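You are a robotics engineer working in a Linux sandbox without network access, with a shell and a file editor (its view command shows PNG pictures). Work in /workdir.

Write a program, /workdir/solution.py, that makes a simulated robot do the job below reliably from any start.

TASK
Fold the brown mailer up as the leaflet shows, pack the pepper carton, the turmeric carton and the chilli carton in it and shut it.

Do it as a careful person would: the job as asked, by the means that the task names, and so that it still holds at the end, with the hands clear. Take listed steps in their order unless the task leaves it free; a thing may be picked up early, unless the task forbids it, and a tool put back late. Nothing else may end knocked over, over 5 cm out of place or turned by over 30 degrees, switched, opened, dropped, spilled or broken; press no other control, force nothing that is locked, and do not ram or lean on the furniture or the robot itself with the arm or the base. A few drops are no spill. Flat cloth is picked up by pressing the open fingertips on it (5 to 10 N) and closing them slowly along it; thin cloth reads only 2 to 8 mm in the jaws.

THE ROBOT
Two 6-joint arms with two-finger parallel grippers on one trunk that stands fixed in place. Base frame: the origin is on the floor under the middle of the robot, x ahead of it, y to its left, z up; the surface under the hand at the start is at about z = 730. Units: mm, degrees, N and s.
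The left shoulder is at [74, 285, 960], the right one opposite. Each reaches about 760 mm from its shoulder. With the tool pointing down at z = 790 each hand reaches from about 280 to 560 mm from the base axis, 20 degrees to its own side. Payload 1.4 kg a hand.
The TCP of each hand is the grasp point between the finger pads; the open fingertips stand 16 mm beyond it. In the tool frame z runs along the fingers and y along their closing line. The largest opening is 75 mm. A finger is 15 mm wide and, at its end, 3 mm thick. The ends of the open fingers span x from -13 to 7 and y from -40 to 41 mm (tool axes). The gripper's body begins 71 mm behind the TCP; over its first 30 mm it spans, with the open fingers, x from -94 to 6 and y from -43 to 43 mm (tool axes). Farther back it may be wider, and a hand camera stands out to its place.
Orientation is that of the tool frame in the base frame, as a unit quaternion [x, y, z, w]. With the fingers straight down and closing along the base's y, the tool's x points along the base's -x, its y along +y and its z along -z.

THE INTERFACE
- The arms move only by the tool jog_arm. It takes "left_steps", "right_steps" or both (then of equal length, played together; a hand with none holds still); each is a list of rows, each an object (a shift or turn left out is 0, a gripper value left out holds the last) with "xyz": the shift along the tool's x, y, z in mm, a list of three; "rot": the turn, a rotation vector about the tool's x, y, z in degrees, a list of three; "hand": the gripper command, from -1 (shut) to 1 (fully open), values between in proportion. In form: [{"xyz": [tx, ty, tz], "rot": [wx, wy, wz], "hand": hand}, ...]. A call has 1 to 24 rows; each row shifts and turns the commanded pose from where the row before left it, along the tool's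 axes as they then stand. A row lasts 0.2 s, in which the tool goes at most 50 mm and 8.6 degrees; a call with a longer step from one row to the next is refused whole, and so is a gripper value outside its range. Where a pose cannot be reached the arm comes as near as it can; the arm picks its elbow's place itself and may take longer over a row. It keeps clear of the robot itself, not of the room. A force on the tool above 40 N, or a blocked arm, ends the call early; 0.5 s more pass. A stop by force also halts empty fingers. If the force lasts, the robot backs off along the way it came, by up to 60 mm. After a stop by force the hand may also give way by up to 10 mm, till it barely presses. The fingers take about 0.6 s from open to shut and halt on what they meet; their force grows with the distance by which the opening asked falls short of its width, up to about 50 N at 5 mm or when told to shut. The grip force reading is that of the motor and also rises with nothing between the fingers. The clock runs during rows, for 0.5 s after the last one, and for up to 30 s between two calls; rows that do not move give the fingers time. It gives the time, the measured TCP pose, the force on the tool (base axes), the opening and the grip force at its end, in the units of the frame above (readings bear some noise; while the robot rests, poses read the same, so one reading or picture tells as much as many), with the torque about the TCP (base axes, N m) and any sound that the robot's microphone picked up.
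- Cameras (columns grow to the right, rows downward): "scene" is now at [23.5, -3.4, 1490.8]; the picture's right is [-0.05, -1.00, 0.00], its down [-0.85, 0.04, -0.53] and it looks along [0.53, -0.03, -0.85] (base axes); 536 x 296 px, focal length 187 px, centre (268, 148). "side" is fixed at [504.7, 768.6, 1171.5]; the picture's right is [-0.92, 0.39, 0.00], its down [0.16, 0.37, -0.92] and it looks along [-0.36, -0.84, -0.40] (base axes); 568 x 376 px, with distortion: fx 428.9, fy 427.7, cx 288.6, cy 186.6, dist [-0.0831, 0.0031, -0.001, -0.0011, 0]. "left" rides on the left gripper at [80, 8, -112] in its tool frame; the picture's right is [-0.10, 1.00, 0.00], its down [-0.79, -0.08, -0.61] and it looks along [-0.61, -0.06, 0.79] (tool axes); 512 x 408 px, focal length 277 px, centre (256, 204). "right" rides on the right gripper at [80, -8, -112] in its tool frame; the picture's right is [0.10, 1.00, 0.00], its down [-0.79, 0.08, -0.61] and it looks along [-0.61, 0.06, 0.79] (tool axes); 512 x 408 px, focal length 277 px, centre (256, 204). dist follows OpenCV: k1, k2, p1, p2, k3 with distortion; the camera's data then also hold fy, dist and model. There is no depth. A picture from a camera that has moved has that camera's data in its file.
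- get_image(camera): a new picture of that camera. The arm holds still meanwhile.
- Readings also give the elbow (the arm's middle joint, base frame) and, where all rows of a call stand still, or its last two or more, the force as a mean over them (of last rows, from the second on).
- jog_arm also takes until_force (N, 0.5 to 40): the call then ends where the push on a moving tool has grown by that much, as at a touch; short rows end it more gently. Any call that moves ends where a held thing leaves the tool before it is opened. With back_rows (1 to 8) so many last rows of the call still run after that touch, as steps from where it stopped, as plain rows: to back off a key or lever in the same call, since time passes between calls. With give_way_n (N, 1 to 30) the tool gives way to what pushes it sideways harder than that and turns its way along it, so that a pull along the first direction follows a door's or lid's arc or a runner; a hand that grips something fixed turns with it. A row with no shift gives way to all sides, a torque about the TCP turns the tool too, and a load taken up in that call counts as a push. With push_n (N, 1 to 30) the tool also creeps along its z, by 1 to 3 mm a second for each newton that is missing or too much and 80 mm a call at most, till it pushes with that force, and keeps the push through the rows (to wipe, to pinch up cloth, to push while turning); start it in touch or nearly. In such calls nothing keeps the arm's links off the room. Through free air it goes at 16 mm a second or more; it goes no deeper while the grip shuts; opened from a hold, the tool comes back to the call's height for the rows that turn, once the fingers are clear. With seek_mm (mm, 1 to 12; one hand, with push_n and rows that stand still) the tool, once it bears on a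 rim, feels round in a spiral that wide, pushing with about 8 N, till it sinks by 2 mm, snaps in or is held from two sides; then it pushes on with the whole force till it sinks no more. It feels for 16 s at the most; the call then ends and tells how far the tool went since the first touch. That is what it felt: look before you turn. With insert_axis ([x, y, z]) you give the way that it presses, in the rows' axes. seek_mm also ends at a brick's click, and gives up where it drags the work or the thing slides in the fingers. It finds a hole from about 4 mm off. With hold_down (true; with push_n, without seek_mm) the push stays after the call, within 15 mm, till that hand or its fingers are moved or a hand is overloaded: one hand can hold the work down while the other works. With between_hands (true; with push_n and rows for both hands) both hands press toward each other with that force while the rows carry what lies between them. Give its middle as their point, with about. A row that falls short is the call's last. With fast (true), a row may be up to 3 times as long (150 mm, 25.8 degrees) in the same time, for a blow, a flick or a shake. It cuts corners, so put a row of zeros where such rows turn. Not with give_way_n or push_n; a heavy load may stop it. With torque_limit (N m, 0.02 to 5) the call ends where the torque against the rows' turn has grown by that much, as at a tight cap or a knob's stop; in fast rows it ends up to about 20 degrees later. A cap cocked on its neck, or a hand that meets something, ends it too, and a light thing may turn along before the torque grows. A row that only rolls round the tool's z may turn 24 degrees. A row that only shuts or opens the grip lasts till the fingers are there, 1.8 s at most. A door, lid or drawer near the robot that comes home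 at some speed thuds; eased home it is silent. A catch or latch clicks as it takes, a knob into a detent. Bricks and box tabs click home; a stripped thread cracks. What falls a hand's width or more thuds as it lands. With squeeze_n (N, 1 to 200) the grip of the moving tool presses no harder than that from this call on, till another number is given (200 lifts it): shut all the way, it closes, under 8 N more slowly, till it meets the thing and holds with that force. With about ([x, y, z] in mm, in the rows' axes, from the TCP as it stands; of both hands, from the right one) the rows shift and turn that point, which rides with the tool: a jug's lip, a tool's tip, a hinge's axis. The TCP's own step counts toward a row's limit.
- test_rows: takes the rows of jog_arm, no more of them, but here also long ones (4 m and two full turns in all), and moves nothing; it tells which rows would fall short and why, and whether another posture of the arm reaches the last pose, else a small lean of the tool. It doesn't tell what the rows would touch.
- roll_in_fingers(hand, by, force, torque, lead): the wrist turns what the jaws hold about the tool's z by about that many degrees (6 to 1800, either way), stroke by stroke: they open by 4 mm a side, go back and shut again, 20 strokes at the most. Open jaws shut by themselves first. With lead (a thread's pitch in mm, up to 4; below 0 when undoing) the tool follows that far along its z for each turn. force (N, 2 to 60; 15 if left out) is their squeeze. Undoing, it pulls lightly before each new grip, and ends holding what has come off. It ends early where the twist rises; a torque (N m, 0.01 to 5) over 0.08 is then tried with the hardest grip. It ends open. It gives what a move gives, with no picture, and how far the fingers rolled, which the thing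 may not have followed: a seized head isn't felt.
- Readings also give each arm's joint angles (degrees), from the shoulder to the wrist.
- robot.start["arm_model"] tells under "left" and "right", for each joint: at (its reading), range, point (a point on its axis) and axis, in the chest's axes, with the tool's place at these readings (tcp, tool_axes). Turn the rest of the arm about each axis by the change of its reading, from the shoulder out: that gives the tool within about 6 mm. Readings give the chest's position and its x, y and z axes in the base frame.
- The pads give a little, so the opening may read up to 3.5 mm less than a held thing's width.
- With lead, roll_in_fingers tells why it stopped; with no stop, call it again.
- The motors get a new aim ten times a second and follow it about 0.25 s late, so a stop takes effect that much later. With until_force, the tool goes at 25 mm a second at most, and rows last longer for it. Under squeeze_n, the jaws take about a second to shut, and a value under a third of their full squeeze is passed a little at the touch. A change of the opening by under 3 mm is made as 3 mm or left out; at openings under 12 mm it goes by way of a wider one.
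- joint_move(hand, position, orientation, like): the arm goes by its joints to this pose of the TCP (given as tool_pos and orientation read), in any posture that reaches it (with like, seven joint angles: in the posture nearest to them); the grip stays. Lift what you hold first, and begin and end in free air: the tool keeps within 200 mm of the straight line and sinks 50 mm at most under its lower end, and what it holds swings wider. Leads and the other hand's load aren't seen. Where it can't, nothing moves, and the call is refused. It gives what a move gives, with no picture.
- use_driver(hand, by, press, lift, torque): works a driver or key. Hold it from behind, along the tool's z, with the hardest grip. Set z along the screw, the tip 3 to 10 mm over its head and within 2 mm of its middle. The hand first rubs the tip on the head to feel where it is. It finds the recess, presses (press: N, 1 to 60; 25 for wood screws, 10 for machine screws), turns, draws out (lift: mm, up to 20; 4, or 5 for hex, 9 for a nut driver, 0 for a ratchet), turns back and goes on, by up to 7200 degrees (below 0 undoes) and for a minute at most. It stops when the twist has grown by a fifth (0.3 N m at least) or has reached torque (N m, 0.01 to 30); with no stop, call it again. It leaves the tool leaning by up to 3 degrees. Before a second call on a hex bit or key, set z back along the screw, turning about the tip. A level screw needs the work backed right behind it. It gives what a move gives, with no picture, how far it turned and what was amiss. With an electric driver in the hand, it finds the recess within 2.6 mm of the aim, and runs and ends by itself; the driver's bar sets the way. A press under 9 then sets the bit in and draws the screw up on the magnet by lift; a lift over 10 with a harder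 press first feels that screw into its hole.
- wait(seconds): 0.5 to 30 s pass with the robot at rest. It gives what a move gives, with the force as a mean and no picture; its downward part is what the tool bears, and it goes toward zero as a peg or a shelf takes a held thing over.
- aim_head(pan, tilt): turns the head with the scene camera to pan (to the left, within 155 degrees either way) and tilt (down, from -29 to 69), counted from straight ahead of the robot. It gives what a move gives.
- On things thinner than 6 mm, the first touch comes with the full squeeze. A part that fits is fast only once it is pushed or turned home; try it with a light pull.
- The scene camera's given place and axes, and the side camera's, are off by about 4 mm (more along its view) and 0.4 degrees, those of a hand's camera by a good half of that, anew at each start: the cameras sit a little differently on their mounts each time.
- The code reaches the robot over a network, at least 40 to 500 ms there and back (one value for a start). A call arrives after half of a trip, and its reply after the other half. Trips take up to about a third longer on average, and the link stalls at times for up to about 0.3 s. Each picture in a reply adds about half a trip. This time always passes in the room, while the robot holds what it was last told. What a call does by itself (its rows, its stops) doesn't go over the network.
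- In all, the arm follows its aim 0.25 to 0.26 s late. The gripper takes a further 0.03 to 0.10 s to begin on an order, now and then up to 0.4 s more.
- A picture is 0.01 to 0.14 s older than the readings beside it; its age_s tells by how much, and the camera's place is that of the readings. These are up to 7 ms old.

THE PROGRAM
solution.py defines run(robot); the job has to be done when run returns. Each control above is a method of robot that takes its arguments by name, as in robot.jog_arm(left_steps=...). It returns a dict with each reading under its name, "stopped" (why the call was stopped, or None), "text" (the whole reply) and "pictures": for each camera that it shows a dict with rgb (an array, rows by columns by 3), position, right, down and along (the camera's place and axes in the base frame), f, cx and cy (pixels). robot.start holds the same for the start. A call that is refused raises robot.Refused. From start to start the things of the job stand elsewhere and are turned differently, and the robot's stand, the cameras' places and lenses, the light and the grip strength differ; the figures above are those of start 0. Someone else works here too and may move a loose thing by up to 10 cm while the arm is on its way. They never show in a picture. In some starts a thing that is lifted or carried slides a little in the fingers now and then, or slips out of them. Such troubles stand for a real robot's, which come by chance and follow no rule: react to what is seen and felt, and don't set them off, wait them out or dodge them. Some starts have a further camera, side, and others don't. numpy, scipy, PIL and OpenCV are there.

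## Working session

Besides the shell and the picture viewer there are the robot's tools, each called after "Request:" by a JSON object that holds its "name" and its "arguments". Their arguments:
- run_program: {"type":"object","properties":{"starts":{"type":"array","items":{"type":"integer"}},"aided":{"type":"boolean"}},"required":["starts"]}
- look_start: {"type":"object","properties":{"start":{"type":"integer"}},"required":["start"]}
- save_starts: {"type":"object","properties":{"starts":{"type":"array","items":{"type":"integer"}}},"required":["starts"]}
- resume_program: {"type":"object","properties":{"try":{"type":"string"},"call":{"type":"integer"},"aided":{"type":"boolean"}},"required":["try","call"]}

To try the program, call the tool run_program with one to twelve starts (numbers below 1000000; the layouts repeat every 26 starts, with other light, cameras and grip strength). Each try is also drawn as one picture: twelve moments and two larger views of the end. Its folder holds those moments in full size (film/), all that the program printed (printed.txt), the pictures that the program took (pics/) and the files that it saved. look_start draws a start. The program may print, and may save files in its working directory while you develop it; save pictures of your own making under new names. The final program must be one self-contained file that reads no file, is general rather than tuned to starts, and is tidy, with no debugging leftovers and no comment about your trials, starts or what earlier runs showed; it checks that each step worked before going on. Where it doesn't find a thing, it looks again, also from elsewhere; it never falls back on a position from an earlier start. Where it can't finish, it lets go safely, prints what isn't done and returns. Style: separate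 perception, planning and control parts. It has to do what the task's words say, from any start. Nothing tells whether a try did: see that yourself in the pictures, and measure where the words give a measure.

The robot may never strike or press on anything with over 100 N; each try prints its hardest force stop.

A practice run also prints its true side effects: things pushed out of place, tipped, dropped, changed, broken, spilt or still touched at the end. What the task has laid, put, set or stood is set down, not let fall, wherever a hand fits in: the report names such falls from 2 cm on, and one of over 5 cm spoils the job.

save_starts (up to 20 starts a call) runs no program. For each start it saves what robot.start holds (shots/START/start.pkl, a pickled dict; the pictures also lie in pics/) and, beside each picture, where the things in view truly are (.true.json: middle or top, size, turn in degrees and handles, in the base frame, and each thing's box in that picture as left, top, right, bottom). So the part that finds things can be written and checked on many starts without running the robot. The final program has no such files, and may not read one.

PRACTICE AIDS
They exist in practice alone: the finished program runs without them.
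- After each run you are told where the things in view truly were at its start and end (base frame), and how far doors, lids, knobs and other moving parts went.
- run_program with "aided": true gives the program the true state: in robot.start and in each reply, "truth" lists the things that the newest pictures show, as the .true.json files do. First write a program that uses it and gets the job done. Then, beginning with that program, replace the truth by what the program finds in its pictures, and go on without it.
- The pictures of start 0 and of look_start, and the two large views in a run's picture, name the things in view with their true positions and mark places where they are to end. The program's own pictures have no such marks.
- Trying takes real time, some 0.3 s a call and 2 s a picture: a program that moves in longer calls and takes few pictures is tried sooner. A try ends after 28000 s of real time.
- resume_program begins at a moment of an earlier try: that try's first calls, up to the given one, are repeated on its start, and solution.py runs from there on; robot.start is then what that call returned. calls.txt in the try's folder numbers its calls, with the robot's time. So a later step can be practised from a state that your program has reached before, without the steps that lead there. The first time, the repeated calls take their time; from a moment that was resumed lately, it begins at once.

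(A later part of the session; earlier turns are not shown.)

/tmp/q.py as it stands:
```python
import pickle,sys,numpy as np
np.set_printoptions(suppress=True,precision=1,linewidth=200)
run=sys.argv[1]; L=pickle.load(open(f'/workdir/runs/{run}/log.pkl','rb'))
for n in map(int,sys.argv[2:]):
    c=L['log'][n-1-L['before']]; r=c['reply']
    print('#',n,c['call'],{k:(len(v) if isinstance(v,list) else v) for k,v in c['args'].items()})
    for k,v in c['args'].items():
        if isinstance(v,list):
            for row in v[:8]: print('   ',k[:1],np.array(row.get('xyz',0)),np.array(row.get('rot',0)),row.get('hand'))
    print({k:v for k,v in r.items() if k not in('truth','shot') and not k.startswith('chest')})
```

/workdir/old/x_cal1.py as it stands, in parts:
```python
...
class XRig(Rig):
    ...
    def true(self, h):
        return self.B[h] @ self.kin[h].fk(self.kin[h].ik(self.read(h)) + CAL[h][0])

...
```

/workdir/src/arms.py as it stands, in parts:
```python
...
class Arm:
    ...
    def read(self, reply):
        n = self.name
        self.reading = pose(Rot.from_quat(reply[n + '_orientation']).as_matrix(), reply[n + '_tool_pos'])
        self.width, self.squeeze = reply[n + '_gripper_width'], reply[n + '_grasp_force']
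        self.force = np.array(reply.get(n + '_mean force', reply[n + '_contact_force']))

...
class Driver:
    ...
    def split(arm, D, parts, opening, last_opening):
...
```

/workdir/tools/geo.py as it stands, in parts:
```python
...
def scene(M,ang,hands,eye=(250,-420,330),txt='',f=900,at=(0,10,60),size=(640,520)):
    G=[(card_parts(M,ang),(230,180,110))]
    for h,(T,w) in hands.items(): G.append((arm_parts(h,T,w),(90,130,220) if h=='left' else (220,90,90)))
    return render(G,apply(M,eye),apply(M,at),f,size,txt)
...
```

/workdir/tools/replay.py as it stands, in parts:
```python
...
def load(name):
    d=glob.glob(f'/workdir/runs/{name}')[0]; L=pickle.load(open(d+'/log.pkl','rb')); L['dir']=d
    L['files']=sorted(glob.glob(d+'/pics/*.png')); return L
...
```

View /workdir/runs/054_start97/film.png

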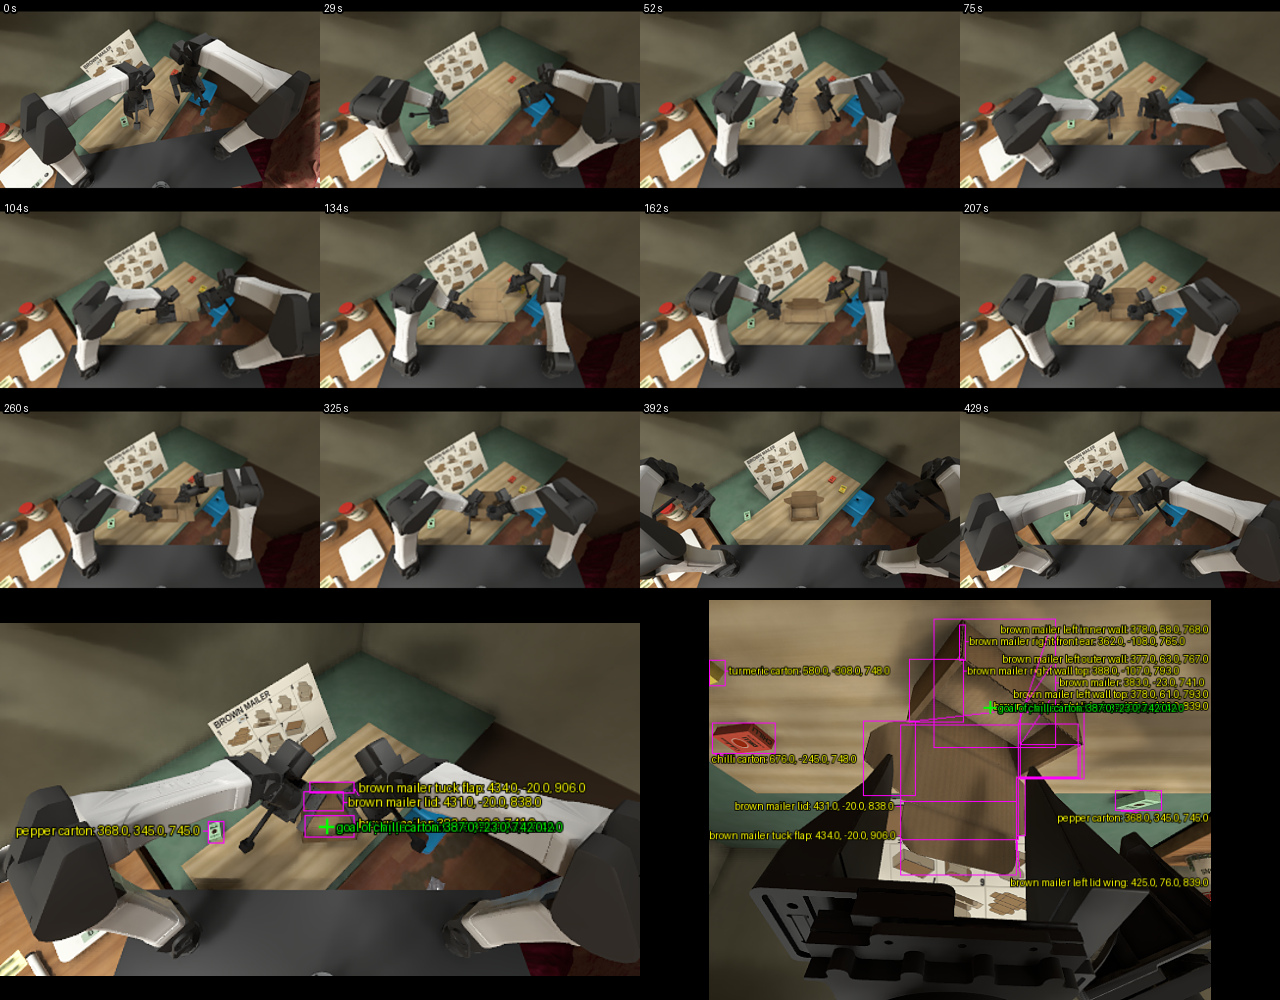

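```bash
cd /workdir; python3 /tmp/q.py 054_start97 202 203 204 | cut -c1-900; cat > /tmp/t.py <<'Q'
import sys; sys.path.insert(0,'/workdir/tools')
import cv2,glob,numpy as np
fs=sorted(glob.glob('/workdir/runs/054_start97/pics/*.png'))
print([f.split('/')[-1] for f in fs if 195<int(f.split('/')[-1][:3])<225])
Q
python3 /tmp/t.py; python3 - <<'Q'
import pickle
L=pickle.load(open('/workdir/runs/054_start97/log.pkl','rb'))
for n in range(200,220):
    r=L['log'][n-1]['reply']
    for t in r.get('truth') or []:
        if 'pepper' in t['name']: print(n,L['log'][n-1]['call'],t)
Q
```

```text
# 202 jog_arm {'left_steps': 8}
    l [ 3.5 -0.1  7.1] [ 0. -0. -0.] None
    l [ 3.5 -0.1  7.1] [ 0. -0. -0.] None
    l [ 2. -0.  4.] [ 0. -0. -0.] None
    l [ 2. -0.  4.] [ 0. -0. -0.] None
    l [ 3.3  0.9 -0. ] [-0.1  0.7  0.1] None
    l [0. 0. 0.] [0. 0. 0.] -0.19999999999999996
    l [0. 0. 0.] [0. 0. 0.] None
    l [0. 0. 0.] [0. 0. 0.] None
{'stopped': None, 'time': 362.8, 'left_tool_pos': [338.4, 273.6, 756.2], 'left_orientation': [-0.127, 0.968, 0.031, 0.214], 'left_contact_force': [0.2, 0.3, 1.3], 'left_mean force': [-0.12, 0.23, 0.99], 'left_moment': [0.0, -0.02, 0.03], 'left_gripper_width': 36.1, 'left_grasp_force': 49.9, 'left_joint angles': [8.1, 17.0, 0.0, 146.9, -7.1, 99.9, 21.0], 'left_elbow': [156.1, 285.8, 1212.0], 'right_tool_pos': [353.2, -219.0, 885.2], 'right_orientation': [-0.249, 0.948, 0.156, 0.12], 'right_contact_force': [-1.0, 0.0, 0.0], 'right_mean force': [-0.81, -0.05, 0.24], 'right_moment': [-0.05, -0.01, 0.02], 'right_gripper_width': 74.9, 'right_grasp_force': 0.1, 'right_joint angles': [7.6, 8.7, 0.0, 117.6, 41.7, 70.5, -19.7], 'right_elbow': [119.1, -291.9, 1220.9], "left joints allow a turn about the tool's z of": [150.0, -100.0], 'head pan, tilt':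 [0.0, 58.0]}
# 203 jog_arm {'left_steps': 4}
    l [ -8.5  -0.1 -16.1] [ 0.  -0.1 -0. ] None
    l [ -8.5  -0.1 -16.1] [ 0.  -0.2 -0. ] None
    l [ -8.6  -0.1 -16.1] [ 0.  -0.2 -0. ] None
    l [ -8.7  -0.1 -16.1] [ 0.  -0.2 -0. ] None
{'stopped': None, 'time': 364.2, 'left_tool_pos': [341.4, 273.0, 827.6], 'left_orientation': [-0.127, 0.967, 0.03, 0.218], 'left_contact_force': [-0.7, 1.8, -2.8], 'left_moment': [-0.01, -0.03, -0.02], 'left_gripper_width': 36.1, 'left_grasp_force': 49.8, 'left_joint angles': [8.1, 1.8, 0.0, 141.1, 13.6, 99.9, 21.0], 'left_elbow': [88.0, 296.0, 1223.9], 'right_tool_pos': [353.2, -219.0, 885.2], 'right_orientation': [-0.249, 0.948, 0.156, 0.12], 'right_contact_force': [-1.1, 0.7, 0.3], 'right_moment': [-0.05, 0.0, -0.04], 'right_gripper_width': 74.9, 'right_grasp_force': 0.0, 'right_joint angles': [7.6, 8.7, 0.0, 117.6, 41.7, 70.5, -19.8], 'right_elbow': [119.1, -291.9, 1220.9], "left joints allow a turn about the tool's z of": [150.0, -100.0], 'head pan, tilt': [0.0, 58.0]}
# 204 jog_arm {'left_steps': 12}
    l [-9.3 32.7  4.9] [ 0.1  0.2 -0.1] None
    l [-6.5 34.   3.2] [ 0.1 -0.3  0. ] None
    l [ -3.  -28.9   0.3] [-0.3  0.6  1.6] None
    l [ -1.3 -30.   -1.1] [-0.4  0.2  1.7] None
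    l [  0.6 -30.9  -2.6] [-0.4 -0.2  1.8] None
    l [  2.5 -31.6  -4.2] [-0.4 -0.5  1.8] None
    l [  4.5 -32.1  -5.9] [-0.3 -0.9  1.8] None
    l [  6.6 -32.4  -7.8] [-0.2 -1.3  1.8] None
{'stopped': 'stopped in row 5 (left hand): the held thing left the tool; the commanded pose is now the measured one', 'time': 365.9, 'left_tool_pos': [360.2, 281.8, 831.4], 'left_orientation': [-0.095, 0.971, 0.04, 0.213], 'left_contact_force': [1.8, -0.2, -0.4], 'left_moment': [-0.02, 0.03, -0.02], 'left_gripper_width': 30.4, 'left_grasp_force': 4.2, 'left_joint angles': [6.4, 5.3, 0.0, 136.2, 15.1, 99.3, 15.6], 'left_elbow': [104.0, 295.1, 1223.2], 'right_tool_pos': [353.2, -219.1, 885.1], 'right_orientation': [-0.248, 0.948, 0.156, 0.12], 'right_contact_force': [-0.4, 0.0, 0.0], 'right_moment': [0.02, 0.0, -0.02], 'right_gripper_width': 74.9, 'right_grasp_force': 0.0, 'right_joint angles': [7.6, 8.7, 0.0, 117.6, 41.7, 70.5, -19.8], 'right_elbow': [119.1, -291.9, 1220.9], "left joints allow a turn about the tool's z of": [140.0, -100.0], 'head pan, tilt': [0.0, 58.0], 'stopped in row 5
['196_right.png', '197_left.png', '204_left.png', '206_left.png', '221_right.png', '222_left.png']
200 get_image {'name': 'pepper carton', 'centre': [365.0, 279.0, 748.0], 'size': [40.0, 62.0, 17.0], 'yaw': 106.0, 'tilt': 0, 'foot_top_z': [740.0, 757.0]}
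201 jog_arm {'name': 'pepper carton', 'centre': [365.0, 279.0, 748.0], 'size': [40.0, 62.0, 17.0], 'yaw': 106.0, 'tilt': 0, 'foot_top_z': [740.0, 757.0]}
202 jog_arm {'name': 'pepper carton', 'centre': [365.0, 280.0, 749.0], 'size': [40.0, 62.0, 17.0], 'yaw': 105.0, 'tilt': 0, 'foot_top_z': [740.0, 757.0]}
203 jog_arm {'name': 'pepper carton', 'centre': [367.0, 280.0, 821.0], 'size': [40.0, 62.0, 17.0], 'yaw': 105.0, 'tilt': 0, 'foot_top_z': [812.0, 829.0]}
204 jog_arm {'name': 'pepper carton', 'centre': [368.0, 345.0, 745.0], 'size': [40.0, 62.0, 17.0], 'yaw': 111.0, 'tilt': 11, 'foot_top_z': [730.0, 760.0]}
205 jog_arm {'name': 'pepper carton', 'centre': [368.0, 345.0, 745.0], 'size': [40.0, 62.0, 17.0], 'yaw': 111.0, 'tilt': 11, 'foot_top_z': [730.0, 760.0]}
206 jog_arm {'name': 'pepper carton', 'centre': [368.0, 345.0, 745.0], 'size': [40.0, 62.0, 17.0], 'yaw': 111.0, 'tilt': 11, 'foot_top_z': [730.0, 760.0]}
207 jog_arm {'name': 'pepper carton', 'centre': [368.0, 345.0, 745.0], 'size': [40.0, 62.0, 17.0], 'yaw': 111.0, 'tilt': 11, 'foot_top_z': [730.0, 760.0]}
208 get_image {'name': 'pepper carton', 'centre': [368.0, 345.0, 745.0], 'size': [40.0, 62.0, 17.0], 'yaw': 111.0, 'tilt': 11, 'foot_top_z': [730.0, 760.0]}
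209 get_image {'name': 'pepper carton', 'centre': [368.0, 345.0, 745.0], 'size': [40.0, 62.0, 17.0], 'yaw': 111.0, 'tilt': 11, 'foot_top_z': [730.0, 760.0]}
210 jog_arm {'name': 'pepper carton', 'centre': [368.0, 345.0, 745.0], 'size': [40.0, 62.0, 17.0], 'yaw': 111.0, 'tilt': 11, 'foot_top_z': [730.0, 760.0]}
211 get_image {'name': 'pepper carton', 'centre': [368.0, 345.0, 745.0], 'size': [40.0, 62.0, 17.0], 'yaw': 111.0, 'tilt': 11, 'foot_top_z': [730.0, 760.0]}
212 get_image {'name': 'pepper carton', 'centre': [368.0, 345.0, 745.0], 'size': [40.0, 62.0, 17.0], 'yaw': 111.0, 'tilt': 11, 'foot_top_z': [730.0, 760.0]}
213 get_image {'name': 'pepper carton', 'centre': [368.0, 345.0, 745.0], 'size': [40.0, 62.0, 17.0], 'yaw': 111.0, 'tilt': 11, 'foot_top_z': [730.0, 760.0]}
214 jog_arm {'name': 'pepper carton', 'centre': [368.0, 345.0, 745.0], 'size': [40.0, 62.0, 17.0], 'yaw': 111.0, 'tilt': 11, 'foot_top_z': [730.0, 760.0]}
215 aim_head {'name': 'pepper carton', 'centre': [368.0, 345.0, 745.0], 'size': [40.0, 62.0, 17.0], 'yaw': 111.0, 'tilt': 11, 'foot_top_z': [730.0, 760.0]}
216 get_image {'name': 'pepper carton', 'centre': [368.0, 345.0, 745.0], 'size': [40.0, 62.0, 17.0], 'yaw': 111.0, 'tilt': 11, 'foot_top_z': [730.0, 760.0]}
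217 get_image {'name': 'pepper carton', 'centre': [368.0, 345.0, 745.0], 'size': [40.0, 62.0, 17.0], 'yaw': 111.0, 'tilt': 11, 'foot_top_z': [730.0, 760.0]}
218 get_image {'name': 'pepper carton', 'centre': [368.0, 345.0, 745.0], 'size': [40.0, 62.0, 17.0], 'yaw': 111.0, 'tilt': 11, 'foot_top_z': [730.0, 760.0]}
219 jog_arm {'name': 'pepper carton', 'centre': [368.0, 345.0, 745.0], 'size': [40.0, 62.0, 17.0], 'yaw': 111.0, 'tilt': 11, 'foot_top_z': [730.0, 760.0]}
```

```bash
cd /workdir; sed -n '/== folding the front/,/== lifting the lid/p' runs/054_start94/trace.txt | grep -v "go_to_view" | cut -c1-200 | tail -52
```

```text
#51 75s look13 l 0.80 0.1s dM[ 1.2 -1.5  0.2]
#54 77s look14 r 0.78 0.2s dM[ 1.2 -1.5  0.2]
#54 77s look15 l 0.84 0.1s dM[ 1.2 -1.5  0.2]
#57 80s look16 r 0.83 0.1s dM[ 1.2 -1.5  0.2]
#57 80s look17 l 0.78 0.1s dM[ 1.1 -1.5  0.2]
#60 83s look18 r 0.87 0.1s dM[ 1.1 -1.5  0.2]
#60 83s look19 l 0.86 0.1s dM[ 1.1 -1.5  0.2]
#63 88s look20 r 0.81 0.1s dM[ 1.2 -1.6  0.3]
#63 88s look21 l 0.81 0.1s dM[ 1.1 -1.5  0.2]
#64 91s press/reach M385,2,-88
#65 93s fold_front/press M385,2,-88 |l [-4 24 -3] F[ 4 -1 17] w0
#66 96s action2/fold_front M385,2,-87 front=40 |r [ 71 -85  26] F[-1 -5 -1] w0
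#67 99s action2/fold_front M404,-1,-77 front=14 |r [ 90 -63   5] F[  5 -13   4] w0
#68 101s action2/fold_front M404,-1,-77 front=22 |r [ 71 -70  37] F[-3  1  0] w0
#69 102s withdraw/shift M402,0,-77 |l [ 9 33 30] F[-1  1 -1] w0
#72 105s look22 rl 0.87 0.8s dM[ 1.5 -2.3 -0.5] front=22:+2
#72 105s == folding the front wall up
#72 105s == laying the blank straight
#73 109s drag/reach M402,0,-77
#74 112s action2/drag M399,0,-78 |r [ 81 -22  -1] F[2 6 8] w0 |l [138  16  -0] F[ 2 -4 11] w0
#75 113s action2/drag M393,1,-81 |r [ 73 -43  -1] F[2 6 7] w0 |l [139  17   0] F[ 1 -5 10] w0
#76 114s action2/drag M393,1,-82 |r [ 73 -46  -1] F[1 5 8] w0 |l [137  20   0] F[ 2 -6  7] w0
#77 115s action2/drag M393,0,-83 |r [ 73 -46  -1] F[ 0  5 10] w0 |l [137  22   1] F[ 2 -6  8] w0
#78 116s action2/drag M393,0,-83 |r [ 73 -47  -1] F[1 6 8] w0 |l [136  24   0] F[ 3 -5  8] w0
#79 118s action2/drag M393,0,-83 |r [ 75 -45  23] F[-0  3 -2] w0 |l [134  26  25] F[-2  3 -1] w0
#82 119s look23 rl 0.86 0.2s dM[ 1.1 -1.4 -0.6]
#82 119s == laying the blank straight
#83 122s drag/reach M393,0,-83
#84 125s action2/drag M393,0,-83 |r [84 -9 -2] F[ 1  5 10] w0 |l [139   7   0] F[ 1 -4  9] w0
#85 126s action2/drag M392,0,-84 |r [ 84 -12  -1] F[4 6 9] w0 |l [139   7   0] F[ 2 -4 10] w0
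#86 128s action2/drag M389,0,-85 |r [ 80 -25  -1] F[2 5 8] w0 |l [139   8   0] F[ 2 -4  8] w0
#87 129s action2/drag M388,0,-86 |r [ 80 -25  -2] F[3 3 9] w0 |l [139   8  -0] F[ 2 -3 11] w0
#88 130s action2/drag M388,0,-86 |r [ 80 -25  -2] F[ 1  5 10] w0 |l [138   8  -0] F[ 3 -5 12] w0
#89 131s action2/drag M388,0,-86 |r [ 83 -24  25] F[-1  0 -2] w0 |l [136  13  25] F[ 0 -0 -3] w0
#92 133s look24 rl 0.86 0.2s dM[ 0.7 -1.9  0.1]
#92 133s == laying the blank straight
#93 135s drag/reach M388,0,-86
#94 138s action2/drag M388,0,-86 |r [88 -7 -1] F[1 4 9] w0 |l [139   4  -0] F[ 0 -3  9] w0
#95 139s action2/drag M388,0,-86 |r [88 -8 -1] F[ 2  4 10] w0 |l [139   4  -0] F[ 2 -3 11] w0
#96 140s action2/drag M388,0,-86 |r [87 -8 -1] F[ 4  7 12] w0 |l [138   5  -0] F[ 2 -3 11] w0
#97 141s action2/drag M388,1,-86 |r [ 87 -10  -1] F[ 4  7 11] w0 |l [139   5   0] F[ 2 -6  9] w0
#98 142s action2/drag M387,1,-87 |r [ 85 -13  -1] F[ 5  7 11] w0 |l [138   5   0] F[ 3 -6 12] w0
#99 144s action2/drag M387,1,-87 |r [ 84 -15  25] F[-1 -1 -2] w0 |l [136  10  26] F[-1  3 -1] w0
#102 145s look25 rl 0.86 0.2s dM[ 1.1 -1.9  0.2]
#103 149s press/reach M387,1,-87
#104 150s fold_front/press M387,1,-87 |l [-4 26 -2] F[ 2  5 18] w0
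#105 154s action2/fold_front M387,1,-87 front=56 |r [ 72 -75  30] F[-1 -2 -4] w0
#106 157s action2/fold_front M387,1,-87 fearR=-18 front=148 |r [ 73 -17  17] F[ 0 -6 12] w0
#107 158s action2/fold_front M387,1,-87 fearR=-6 front=75 |r [ 72 -71  38] F[-2  3 -1] w0
#108 160s withdraw/shift M386,2,-87 fearL=-6 |l [13 34 35] F[-2  4 -1] w0
#111 163s look26 rl 0.78 0.6s dM[ 1.  -0.3  0.1] fearR=-6:+10 front=75:-1 fearL=-6:+7
#111 163s == lifting the lid
```

```bash
cd /workdir; sed -n '/== packing the pepper/,/== packing the tur/p' runs/054_start103/trace.txt | grep -E "cartons|look|TROUBLE|pack/|lower" | cut -c1-170; echo; sed -n '/== rolling/,/== packing the pep/p' runs/054_start93/trace.txt | grep -v "go_to_view" | cut -c1-190 | head -36; grep -h "REJECTED" runs/054_*/trace.txt | wc -l
```

```text
#197 371s cartons pepper ~1 at[210. 288.] d[-6.9  9.4  0. ]
#203 381s cartons
#205 384s cartons pepper ~20 at[213. 287.] d[-7.4  8.8  0. ]
#210 389s cartons pepper ~1 at[213. 287.] d[-2.9  9.9  0. ]
#213 397s cartons pepper ~7 at[213. 287.] d[-2.9 10.6  0. ]
#215 400s cartons pepper ~20 at[213. 287.] d[-7.5  8.7  0.8]
#220 404s cartons pepper ~1 at[213. 287.] d[-2.4  9.2  0. ]
#226 416s cartons
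#228 419s cartons pepper ~11 at[222. 285.] d[-8.5 12.4 -2. ]
#233 424s cartons pepper ~1 at[222. 285.] d[-2.1  9.  -0.5]
#236 432s cartons pepper ~1 at[222. 285.] d[-6.1  9.3  0.2]
#242 443s cartons pepper ~8 at[260. 280.] d[ 0.6 13.3  8. ]
#244 446s cartons pepper ~12 at[260. 280.] d[-5.5 11.7  6.5]
#249 450s cartons pepper ~2 at[260. 280.] d[-0.8  8.6  0.5]
#252 457s cartons pepper ~1 at[260. 280.] d[-5.2  8.5 -0.2]
#258 466s cartons pepper ~1 at[356. 270.] d[-3.8  9.  -1. ]
#261 470s cartons pepper ~1 at[356. 270.] d[-4.3 10.3 -0.2]
#263 475s pack/take_carton M391,-6,-86 |l [279 -41   4] F[ 0 -0  3] w37
#265 480s pack/reach M391,-6,-86
#266 480s look37 l 0.90 0.1s dM[-10.6  -2.   -0.9] innerL=88:+4 topL=91:-5 topR=95:-9 innerR=84:+7
#267 481s lower_carton/reach M391,-6,-86
#268 484s pack/lower_carton M391,-6,-86 |l [41  2 12] F[-0 -1  1] w37
#275 494s look38 rl 0.90 0.1s dM[-9.9 -1.  -0.3] innerL=88:+5 topL=91:-4 topR=95:-9 innerR=84:+7
#275 494s cartons pepper ~1 at[396.  43.] d[ 1.7 12.3  1.5] BOX[-48.5   8.4  -1.  750. ]

#132 235s == rolling the side walls in
#132 235s == standing the back wall up
#133 238s take_lid/reach M370,-18,-90
#134 242s stand_back/take_lid M370,-18,-90 wingR=3 |r [59 69 76] F[-0 -1  0] w1
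#135 243s action2/stand_back M369,-18,-90 back=89 lid=-16 |r [59 52 78] F[-1  4  0] w1
#137 249s action2/stand_back M369,-18,-90 back=82 wingR=12 |r [143  64 111] F[-1 -4  1] w40
#141 255s look32 rr 0.83 1.0s dM[ 5.4  2.3 -0.4] wingL=-1:+1 back=82:+1 lid=-2:-1 wingR=12:-1
#142 258s roll_side/reach M369,-18,-90
#143 262s action2/roll_side M370,-16,-90 innerR=10 topR=11 outerR=23 |r [167  -6  43] F[ 2  3 -2] w0 |l [ 56 -47  34] F[ 3 -2  4] w1
#144 265s action2/roll_side M370,-16,-90 innerR=16 topR=91 outerR=90 |r [77 -5 39] F[ 1 -2  3] w50
#145 268s action2/roll_side M370,-16,-90 innerR=59 topR=92 |r [47 -3 23] F[ 1 -2  2] w23
#146 270s withdraw/shift M370,-16,-90 front=83 |l [ 84 -45  75] F[-1  0 -2] w40
#147 271s roll_side/shift M370,-16,-90 |l [196 -47  86] F[-1  2 -0] w40
#148 273s roll_side/latch_wall M373,-12,-91 front=81 innerR=110 topR=70 |r [80 -2 21] F[-1 -0  6] w9
#149 275s roll_side/latch_wall M376,-8,-93 innerR=98 topR=83 |r [77 -4 19] F[ 2 -1 17] w12
#150 276s roll_side/latch_wall M376,-8,-93 innerR=95 topR=85 |r [77 -6 19] F[ 5 -1 17] w13
#151 277s roll_side/latch_wall M377,-7,-94 topR=87 |r [78 -5 19] F[-0 -0 20] w16
#152 278s roll_side/latch_wall M377,-13,-93 innerR=97 topR=82 |r [87 -5 20] F[ 2 -0  1] w30
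#153 280s roll_side/latch_wall M380,-6,-92 tilt1 innerR=116 topR=64 |r [72 -2 22] F[ 1 -1 10] w8
#154 281s roll_side/latch_wall M383,2,-94 innerR=101 topR=79 |r [67 -4 17] F[ 4 -2 16] w12
#155 282s roll_side/latch_wall M383,2,-94 innerR=99 topR=82 |r [69 -3 17] F[ 2 -2 20] w14
#156 283s roll_side/latch_wall M379,-16,-92 |r [90 -6 18] F[-2  1 -1] w30
#157 285s roll_side/latch_wall M382,-9,-91 tilt1 innerR=110 topR=70 |r [75 -2 21] F[ 0 -0  6] w6
#158 286s roll_side/latch_wall M384,0,-93 innerR=102 topR=79 |r [68 -5 17] F[ 4 -2 14] w9
#159 287s roll_side/latch_wall M384,0,-93 innerR=92 topR=89 |r [69 -6 17] F[ 5 -3 16] w11 HEARD click
#160 288s roll_side/latch_wall M381,-15,-92 back=88 front=88 innerR=94 topR=86 |r [88 -6 19] F[ 1 -0 -1] w30
#161 290s roll_side/latch_wall M381,-15,-92 |r [84 -6 19] F[-2  2 -2] w27
#162 292s withdraw/shift M381,-15,-92 |r [ 82 -27  63] F[-2  2 -1] w30
#165 294s look33 rl 0.86 2.1s dM[ 5.7  3.2 -0.4] wingL=-1:-2 back?=88:+1 front=88:-1 innerR=94:+15~6 topR=86:-6~6 outerR=90:-0 wingR=12:-1
#165 294s == rolling the side walls in
#166 299s pinch_wall/reach M381,-15,-92
#167 302s hold_wall/pinch_wall M383,-15,-92 front=89 |r [ 48 -46  37] F[ 1 -0  2] w1
#168 303s hold_wall/pinch_wall M375,-17,-90 |r [ 54 -52  38] F[-2  2  0] w1
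#169 304s roll_side/hold_wall M374,-17,-90 tilt1 |r [ 48 -43  37] F[-1  2  9] w1
#173 308s look34 ll 0.85 1.1s dM[ 5.8  3.3 -0.4] bearL?=90:-1 fearL=89:-1
#174 311s roll_side/reach M374,-17,-89 tilt1
6
```

```bash
cd /workdir; ls runs | tr '\n' ' ' | cut -c1-1500; echo; ls old; for r in runs/00[1-6]*; do echo "== $r"; head -c 700 $r/printed.txt; done; python3 - <<'Q'
import json,glob
for f in glob.glob('/workdir/shots/0/pics/*scene.true.json'):
    for t in json.load(open(f))['things']:
        if 'mailer ' not in t['name']: print(t)
Q
```

```text
003_start0 004_start1 005_start1 006_start1 007_start1 008_start1 009_start1 010_start1 011_start1 012_start1 013_start1 014_start1 015_start1 016_start1 017_start1 018_start1 019_start1 020_start1 021_start1 022_start1 023_start1 024_start1 025_start1 026_start1 027_start1 028_start1 029_start1 030_start1 031_start1 032_start0 032_start10 032_start13 032_start18 033_start1 033_start12 033_start3 033_start7 034_start1 034_start10 034_start6 034_start7 035_start7 036_start1 037_start1 037_start10 037_start6 037_start7 038_start1 038_start14 038_start6 038_start7 039_start1 039_start14 039_start6 039_start7 040_start7 041_start7 042_start17 042_start2 042_start6 042_start7 043_start7 044_start1 044_start10 044_start15 044_start20 044_start3 044_start5 044_start7 044_start8 045_start15 046_start1 047_start28 047_start29 047_start31 047_start32 047_start33 047_start36 047_start39 047_start40 047_start41 047_start44 047_start46 047_start48 048_start28 049_start28 050_start28 051_start28 052_start27 052_start30 052_start34 052_start35 052_start37 052_start38 052_start42 052_start43 052_start45 052_start47 052_start49 052_start51 053_start54 053_start57 053_start58 053_start59 053_start60 053_start62 053_start65 053_start66 053_start70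 053_start72 053_start74 053_start76 054_start103 054_start79 054_start81 054_start82 054_start87 054_start89 054_start90 054_start93 054_start94 054_start95 054_start97 054_start99 

e1.py
e2.py
e3.py
e4.py
src_033
src_053
src_a
x_base.py
x_cal1.py
x_ops.py
x_ops1.py
x_ops2.py
x_run.py
x_steps.py
x_survey.py
== runs/003_start0
want [300, 350, 980] [0. 1. 0. 0.]
1.6 None [302.2, 351.6, 979.2] [-0.001, 1.0, 0.004, 0.003] [1.8, 0.2, -0.2] [-9.9, 3.6, 0.0, 101.0, 74.9, 90.5, -9.8]
time: 1.6
left_tool_pos: [302.2, 351.6, 979.2]
left_orientation: [-0.001, 1.0, 0.004, 0.003]
left_contact_force: [1.8, 0.2, -0.2]
left_moment: [0.04, -0.04, 0.01]
left_gripper_width: 75.0
left_grasp_force: 0.1
left_joint angles: [-9.9, 3.6, 0.0, 101.0, 74.9, 90.5, -9.8]
left_elbow: [96.1, 306.1, 1222.8]
right_tool_pos: [282.1, -276.5, 983.1]
right_orientation: [-0.002, 1.0, 0.003, 0.002]
right_contact_force: [-0.9, -0.3, 0.2]
right_moment: [0.03, 0.01, 0.02]
right_gripper_width: 75.0
right_grasp_force: 0.1
right_joint angles: [4.9, -1.3, 0.0== runs/004_start1
[[ 7.07106781e-01  7.07106781e-01  0.00000000e+00  4.01000000e+02]
 [-7.07106781e-01  7.07106781e-01  0.00000000e+00  5.00000000e+00]
 [ 0.00000000e+00  0.00000000e+00  1.00000000e+00  7.41000000e+02]
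 [ 0.00000000e+00  0.00000000e+00  0.00000000e+00  1.00000000e+00]]
STOPPED stopped in row 2 (left hand): the force on the tool passed its limit at 50 N (the readings are from after the stop) (hand on the robot's body); the commanded pose is now the measured one
== runs/005_start1
20 ['brown mailer', 'pepper carton', 'brown mailer inside', 'turmeric carton', 'chilli carton', 'brown mailer front wall', 'brown mailer right front ear', 'brown mailer left inner wall', 'brown mailer left wall top', 'brown mailer left outer wall', 'brown mailer left back ear', 'brown mailer left front ear', 'brown mailer left lid wing', 'brown mailer right outer wall', 'brown mailer right wall top', 'brown mailer back wall', 'brown mailer right inner wall', 'sample parcel work board', 'brown mailer right back ear', 'kitchen scale']
7 L M[401.0, 5.0, 741.0] -45.0 t0 {} tip[-49.2   0.2  17. ] F[-1.1 -0.4  1.4]
8 L10 M[401.0, 5.0, 741.0] -45.0 t0 {} tip[-49.8   0.4  12.2] F[-0.2 -0.2  1.7]
10 == runs/006_start1
4 L M[401.0, 5.0, 741.0] -45.0 t0 {} tip[-60.3   0.6  -0.9] F[-4.3 -0.2 15.2]
6 R M[401.0, 5.0, 741.0] -45.0 t0 {} tip[  51.4 -105.7   12.2] F[0.1 0.1 1.3]
8 R5 M[401.0, 5.0, 741.0] -45.0 t0 {} tip[  51.6 -106.     7.3] F[-0.6  0.4  1.4]
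10 R2 M[401.0, 5.0, 741.0] -45.0 t0 {} tip[  50.9 -106.8    3.3] F[-0.4  0.2  1.5]
11 R-1 M[401.0, 5.0, 741.0] -45.0 t0 {} tip[ 5.080e+01 -1.065e+02  1.000e-01] F[-0.9 -1.6  1.2]
13 R-4 M[401.0, 5.0, 741.0] -45.0 t0 {} tip[  50.8 -106.7   -1.4] F[ 0.4 -0.9  6. ]
15 Rv-101 M[401.0, 5.0, 741.0] -45.0 t0 {} tip[  49.4 -105.9   -1.9] F[ 0.2 -5.5  8.6]
17 Rv-97 M[401.0, 5.0, 741.0] -45.0 t0 {} tip[  49.1 -105.6   -2.1] F[ 2.4 -6.7 12.6]
19 Rv-93 M[401.0, 5.0, 741{'name': 'brown mailer', 'centre': [237.0, -30.0, 741.0], 'size': [171.0, 92.0, 2.0], 'yaw': -90.0, 'tilt': 0, 'foot_top_z': [740.0, 742.0], 'box': [250, 190, 295, 216]}
{'name': 'pepper carton', 'centre': [276.0, 310.0, 748.0], 'size': [40.0, 62.0, 17.0], 'yaw': -164.0, 'tilt': 0, 'foot_top_z': [740.0, 757.0], 'box': [177, 189, 195, 204]}
{'name': 'turmeric carton', 'centre': [217.0, -333.0, 748.0], 'size': [40.0, 62.0, 17.0], 'yaw': -117.0, 'tilt': 0, 'foot_top_z': [740.0, 757.0], 'box': [342, 193, 356, 211]}
{'name': 'chilli carton', 'centre': [354.0, -392.0, 748.0], 'size': [40.0, 62.0, 17.0], 'yaw': 95.0, 'tilt': 0, 'foot_top_z': [740.0, 757.0], 'box': [346, 163, 362, 178]}
{'name': 'sample parcel work board', 'centre': [305.0, -30.0, 735.0], 'size': [900.0, 360.0, 10.0], 'yaw': -90.0, 'tilt': 0, 'foot_top_z': [730.0, 740.0], 'box': [160, 146, 387, 221]}
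```

View /workdir/shots/0/pics/000_side.png

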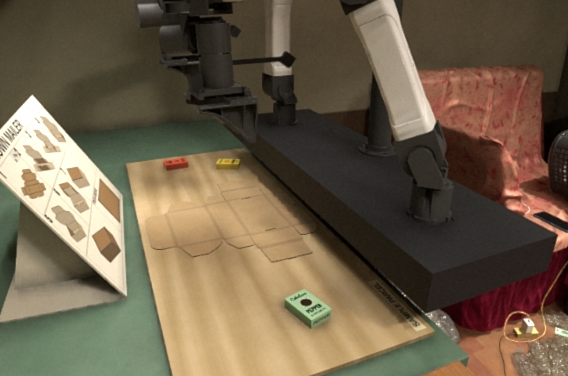

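View /workdir/shots/0/pics/000_scene.png

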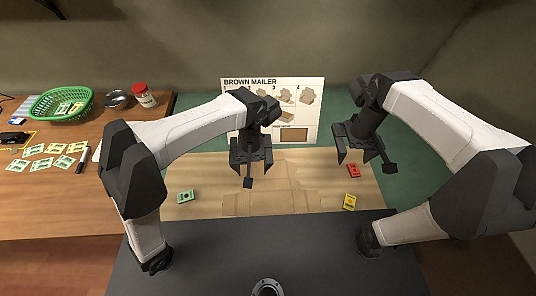

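```bash
cd /workdir; for r in 006 007 008 009; do echo "== $r"; cut -c1-170 runs/${r}_start1/printed.txt | head -24; done; tail -32 runs/007_start1/solution.py
```

```text
== 006
4 L M[401.0, 5.0, 741.0] -45.0 t0 {} tip[-60.3   0.6  -0.9] F[-4.3 -0.2 15.2]
6 R M[401.0, 5.0, 741.0] -45.0 t0 {} tip[  51.4 -105.7   12.2] F[0.1 0.1 1.3]
8 R5 M[401.0, 5.0, 741.0] -45.0 t0 {} tip[  51.6 -106.     7.3] F[-0.6  0.4  1.4]
10 R2 M[401.0, 5.0, 741.0] -45.0 t0 {} tip[  50.9 -106.8    3.3] F[-0.4  0.2  1.5]
11 R-1 M[401.0, 5.0, 741.0] -45.0 t0 {} tip[ 5.080e+01 -1.065e+02  1.000e-01] F[-0.9 -1.6  1.2]
13 R-4 M[401.0, 5.0, 741.0] -45.0 t0 {} tip[  50.8 -106.7   -1.4] F[ 0.4 -0.9  6. ]
15 Rv-101 M[401.0, 5.0, 741.0] -45.0 t0 {} tip[  49.4 -105.9   -1.9] F[ 0.2 -5.5  8.6]
17 Rv-97 M[401.0, 5.0, 741.0] -45.0 t0 {} tip[  49.1 -105.6   -2.1] F[ 2.4 -6.7 12.6]
19 Rv-93 M[401.0, 5.0, 741.0] -45.0 t0 {} tip[  48.8 -105.2   -2.5] F[ 2.2 -8.3 15.5]
20 Rz2 M[401.0, 5.0, 741.0] -45.0 t0 {} tip[  48.7 -103.5   -1.9] F[ 2.1 -4.5  9.1]
22 Rz5 M[402.0, 5.0, 741.0] -45.0 t0 {} tip[  49.  -100.3   -1. ] F[-0.2 -2.7  1. ]
24 Rz9 M[402.0, 5.0, 741.0] -45.0 t0 {} tip[ 51.  -93.8   3.2] F[ 0.5  0.8 -1.2]
25 Rz14 M[402.0, 5.0, 741.0] -45.0 t0 {} tip[ 51.8 -91.9   8.7] F[ 0.5  1.2 -1.9]
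== 007
4 L M[401.0, 5.0, 741.0] -45.0 t0 {} tip[-60.5   0.1  -0.8] F[-6.1  0.1 15.9]
16 tilt6 R-5 M[401.0, 5.0, 741.0] -45.0 t0 {} tip[  60.9 -104.5   -2.1] F[-0.9 -2.8  3.5]
18  Rv M[401.0, 5.0, 741.0] -45.0 t0 {} tip[  59.9 -102.1   -2.5] F[-0.8 -4.1  2.5]
20  Rv M[401.0, 5.0, 741.0] -45.0 t0 {'fw': 0.4} tip[ 60.3 -99.8  -1.9] F[-0.9 -5.5  0.8]
21  Rz1.5 M[402.0, 5.0, 741.0] -45.0 t0 {'fw': 1.1} tip[ 60.4 -99.8  -0.9] F[-0.3 -4.6 -0. ]
23  Rz3 M[402.0, 5.0, 741.0] -45.0 t0 {'fw': 1.5} tip[ 60.6 -99.6  -0.5] F[-0.5 -4.3 -0.3]
24  Rz5 M[402.0, 5.0, 741.0] -45.0 t0 {'fw': 2.3} tip[ 60.8 -99.    0.7] F[ 0.3 -2.2 -1.9]
26  Rz8 M[402.0, 5.0, 741.0] -45.0 t0 {'fw': 1.0} tip[ 62.2 -93.5   3.4] F[ 0.5 -0.3 -1.9]
28  Rz12 M[402.0, 5.0, 741.0] -45.0 t0 {'fw': 1.0} tip[ 63.2 -90.5   7.4] F[ 0.9  1.9 -2. ]
38 tilt12 R-4 M[402.0, 4.0, 741.0] -45.0 t0 {'fw': 1.0} tip[  62.2 -104.5   -1.9] F[-0.4 -1.9  4.9]
40  Rv M[402.0, 4.0, 741.0] -45.0 t0 {'fw': 0.5} tip[ 62.3 -99.5  -1.3] F[-0.9 -4.   1.9]
42  Rv M[402.0, 4.0, 741.0] -45.0 t0 {'fw': 0.7} tip[ 61.6 -99.3  -1.4] F[-0.  -5.3  1.4]
44  Rz1.5 M[402.0, 4.0, 741.0] -45.0 t0 {'fw': 1.0} tip[ 61.7 -99.1  -0.8] F[ 0.6 -4.3 -0.5]
45  Rz3 M[403.0, 4.0, 741.0] -45.0 t0 {'fw': 1.5} tip[ 61.7 -98.9  -0.2] F[ 1.1 -2.7 -1.3]
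47  Rz5 M[403.0, 4.0, 741.0] -45.0 t0 {'fw': 2.0} tip[ 61.8 -98.5   0.4] F[ 0.9 -2.  -2. ]
48  Rz8 M[403.0, 4.0, 741.0] -45.0 t0 {'fw': 1.1} tip[ 63.1 -92.4   5.6] F[ 0.8  1.3 -1.8]
51  Rz12 M[403.0, 4.0, 741.0] -45.0 t0 {'fw': 1.1} tip[ 62.4 -90.7   8.8] F[ 0.9  1.5 -1.5]
60 tilt6 R-4 M[403.0, 4.0, 741.0] -45.0 t0 {'fw': 1.1} tip[  60.3 -104.3   -2.5] F[ 0.1 -1.2  3.9]
63  Rv M[403.0, 4.0, 741.0] -45.0 t0 {'fw': 0.9} tip[ 60.9 -99.3  -1.6] F[-0.3 -4.9  1. ]
65  Rv M[403.0, 4.0, 741.0] -45.0 t0 {'fw': 1.6} tip[ 61.3 -98.2  -1.3] F[-0.5 -7.2  1. ]
67  Rz1.5 M[404.0, 4.0, 741.0] -45.0 t0 {'fw': 1.5} tip[ 61.3 -98.   -1.1] F[ 0.9 -4.5 -0.3]
68  Rz3 M[404.0, 4.0, 741.0] -45.0 t0 {'fw': 1.6} tip[ 61.6 -97.6  -0.6] F[ 0.4 -3.3 -1.3]
70  Rz5 M[404.0, 4.0, 741.0] -45.0 t0 {'fw': 2.4} tip[ 61.7 -97.2   0.2] F[ 0.9 -3.  -2.1]
72  Rz8 M[404.0, 4.0, 741.0] -45.0 t0 {'fw': 5.8} tip[ 61.8 -97.    3.4] F[ 0.8 -2.8 -2.8]
== 008
4 L M[401.0, 5.0, 741.0] -45.0 t0 {} tip[ 5.5 36.5 -0.8] F[-3.   0.9  7.4]
16 R-5 M[401.0, 5.0, 741.0] -45.0 t0 {} tip[  29.4 -104.3   -2.5] F[ 0.4 -3.   3.7]
18 in M[401.0, 5.0, 741.0] -45.0 t0 {'fw': 0.3} tip[ 29.1 -99.7  -2.1] F[-0.9 -5.9  0.3]
21 up M[401.0, 5.0, 742.0] -45.0 t2 {'fw': 4.9, 'bw': 1.8} tip[ 29.4 -99.2   7.2] F[ 0.8 -1.3 -2.5]
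24 up M[401.0, 4.0, 741.0] -45.0 t0 {'fw': 0.4} tip[ 30.3 -77.5  23.5] F[ 0.4  3.7 -0.9]
26 up M[401.0, 4.0, 741.0] -45.0 t0 {'fw': 0.4} tip[ 30.6 -67.9  31.5] F[-0.6  2.4 -1.8]
28 back M[401.0, 4.0, 741.0] -45.0 t0 {'fw': 0.4} tip[ 30.7 -81.4  23.2] F[-0.1  2.8 -0.8]
31 90 M[401.0, 4.0, 741.0] -45.0 t0 {'fw': 0.4} tip[ 31.2 -44.5  38.6] F[ 0.1 -0.2  1.2]
36 rel M[401.0, 4.0, 741.0] -45.0 t0 {'fw': 0.4} tip[  29.8 -111.3    9.9] F[-0.4  2.1 -2.5]
40 w3 M[401.0, 4.0, 741.0] -45.0 t0 {'fw': 0.4}
== 009
5 press M[401.0, 5.0, 741.0] -45.0 t0 {} tip[-0.3  0.1 -0.7] F[-2.8 -0.1  7.6]
8 drag M[376.0, -19.0, 741.0] -45.0 t0 {} tip[ -0.  -41.9   0.5] F[2.  4.1 8.9]
time: 8.2
left_tool_pos: [365.9, -34.9, 762.1]
left_orientation: [-0.402, 0.915, -0.02, 0.015]
left_contact_force: [1.3, 3.6, 8.6]
left_mean force: [4.31, 1.49, 8.86]
left_moment: [0.24, 0.13, -0.13]
left_gripper_width: 75.0
left_grasp_force: 0.1
left_joint angles: [42.3, 50.0, 0.0, 84.0, 43.2, 90.7
10 up M[375.0, -20.0, 741.0] -45.0 t0 {} tip[  0.3 -50.4  25.6] F[ 0.4 -0.1 -0.9]
16 L M[375.0, -20.0, 741.0] -45.0 t0 {} tip[-0.7  7.6 -2. ] F[-7.9  4.4 19.9]
20 down M[375.0, -21.0, 741.0] -45.0 t0 {} tip[  30.5 -114.6   -6.6] F[-0.8  0.3  1.6]
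22 under M[375.0, -21.0, 741.0] -45.0 t0 {} tip[ 28.9 -98.6 -11.9] F[  3.6 -13.4  16. ]
25 arc30 M[375.0, -21.0, 741.0] -45.0 t0 {'fw': 22.7} tip[ 29.4 -94.4   9.9] F[ 1.6 -4.4 -3.9]
27  back M[375.0, -21.0, 741.0] -45.0 t0 {'fw': 3.7} tip[ 29.4 -98.7  -8. ] F[ 0.1 -3.5  2.6]
31 arc60 M[375.0, -21.0, 741.0] -45.0 t0 {'fw': 35.1} tip[ 29.6 -88.6  19.7] F[ 3.7 -8.6  0.2]
33  back M[375.0, -21.0, 741.0] -45.0 t0 {'fw': 3.7} tip[ 29.4 -98.6  -8.1] F[ 1.6 -5.8  3.7]
38 arc90 M[375.0, -21.0, 741.0] -45.0 t0 {'fw': 77.7} tip[ 27.8 -57.9  31.9] F[-0.6 -5.7  1.5]
41  back M[376.0, -22.0, 741.0] -45.0 t0 {'fw': 40.0} tip[ 30.6 -84.   12.9] F[-0.5 -0.9  1.5]
46 arc115 M[376.0, -22.0, 741.0] -45.0 t0 {'fw': 114.6} tip[ 28.  -36.4  32. ] F[-0.1 -4.9  2.1]
49  back M[376.0, -22.0, 741.0] -45.0 t0 {'fw': 59.0} tip[ 31.  -73.8  28.7] F[-0.1  0.6  1.5]
51  back M[376.0, -22.0, 741.0] -45.0 t0 {'fw': 59.0} tip[ 30.3 -85.8   3.6] F[-0.8 -0.2  1.6]
            if g.force('right')[2] > 3.5: break
        g.say(f'tilt{tilt} R{z}', 'right', pr)
        z += 1
        for k in (0.5, 1):
            g.move({'right': A(-104 + (6 + over) * k, z + k * over * tilt / 60)}, mm=2, rest=2); g.say(f' Rv', 'right', pr)
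        z += over * tilt / 60
        for zz in [1.5, 3, 5, 8, 12]:
            g.move({'right': A(-98 + over, z + zz)}, mm=1, rest=2); g.say(f' Rz{zz}', 'right', pr)
        if fw() > 4:
            ok.append((tilt, over))
            g.shot('side')
            g.move({'right': A(-108, z + 12)}, mm=3, rest=2); g.say('released', 'right', pr)
            if fw() > 1.5: break
        g.move({'right': A(-106, 16)})
    print('ok', ok)
    g.move({'right': A(-135, 30)})
    g.move({'left': g.at('left', [-60, 0, -3], RL, pl)})
    for v in (-15, -30, -40):
        g.move({'left': g.at('left', [-60, v, -3], RL, pl)}, mm=3, rest=2); g.say('drag', 'left', pl)
    g.move({'left': g.at('left', [-60, -36, -6], RL, pl)}, mm=3, rest=2); g.say('drag', 'left', pl)
    g.F = g.M.copy()
    RR = tool(rot(X, 35) @ -Z, -X)
    A = lambda v, z, R=RR: g.at('right', [62, v, z], R, pr)
    g.move({'right': [A(-112, 20), A(-112, -6), A(-92, -6)]}, mm=8, rest=2); g.say('under', 'right', pr)
    g.shot('side')
    arc = lambda a, r=42: A(-46 - r * np.cos(np.radians(a)), r * np.sin(np.radians(a)))
    for a in (20, 45, 70, 90, 110):
        g.move({'right': [arc(b) for b in np.arange(0, a + 1, 5)]}, rest=2); g.say(f'arc{a}', 'right', pr)
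        if a >= 90: g.shot('side')
        g.move({'right': [arc(b) for b in np.arange(a, -6, -5)]}, rest=2); g.say(f'back', 'right', pr)
    g.wait(5); g.say('w5'); g.wait(10); g.say('w15')
    g.save()
```

```bash
cd /workdir; cat > /tmp/lf.py <<'Q'
import json,cv2,numpy as np
np.set_printoptions(suppress=True,precision=1)
a=cv2.imread('shots/0/pics/000_side.png')[80:330,0:170]; b=cv2.imread('shots/0/pics/000_scene.png')[65:165,200:345]
a=cv2.resize(a,None,fx=3,fy=3,interpolation=cv2.INTER_CUBIC); b=cv2.resize(b,None,fx=5,fy=5,interpolation=cv2.INTER_CUBIC)
o=np.zeros((750,510+725,3),np.uint8); o[:,:510]=a; o[:500,510:]=b; cv2.imwrite('v/lf.png',o)
print(open('shots/0/pics/000_side.json').read()); print(open('shots/0/pics/000_scene.json').read())
Q
python3 /tmp/lf.py
```

```text
{"position": [504.7, 768.6, 1171.5], "right": [-0.9193, 0.3935, 0.0], "down": [0.1567, 0.3661, -0.9173], "along": [-0.361, -0.8433, -0.3982], "f": 428.9, "cx": 288.6, "cy": 186.6, "fy": 427.7, "dist": [-0.0831, 0.0031, -0.001, -0.0011, 0], "model": "radial", "age_s": 0.039}
{"position": [23.5, -3.4, 1490.8], "right": [-0.0492, -0.9988, 0.0], "down": [-0.8471, 0.0417, -0.5298], "along": [0.5291, -0.0261, -0.8482], "f": 186.8, "cx": 268.0, "cy": 148.0, "age_s": 0.044}
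```

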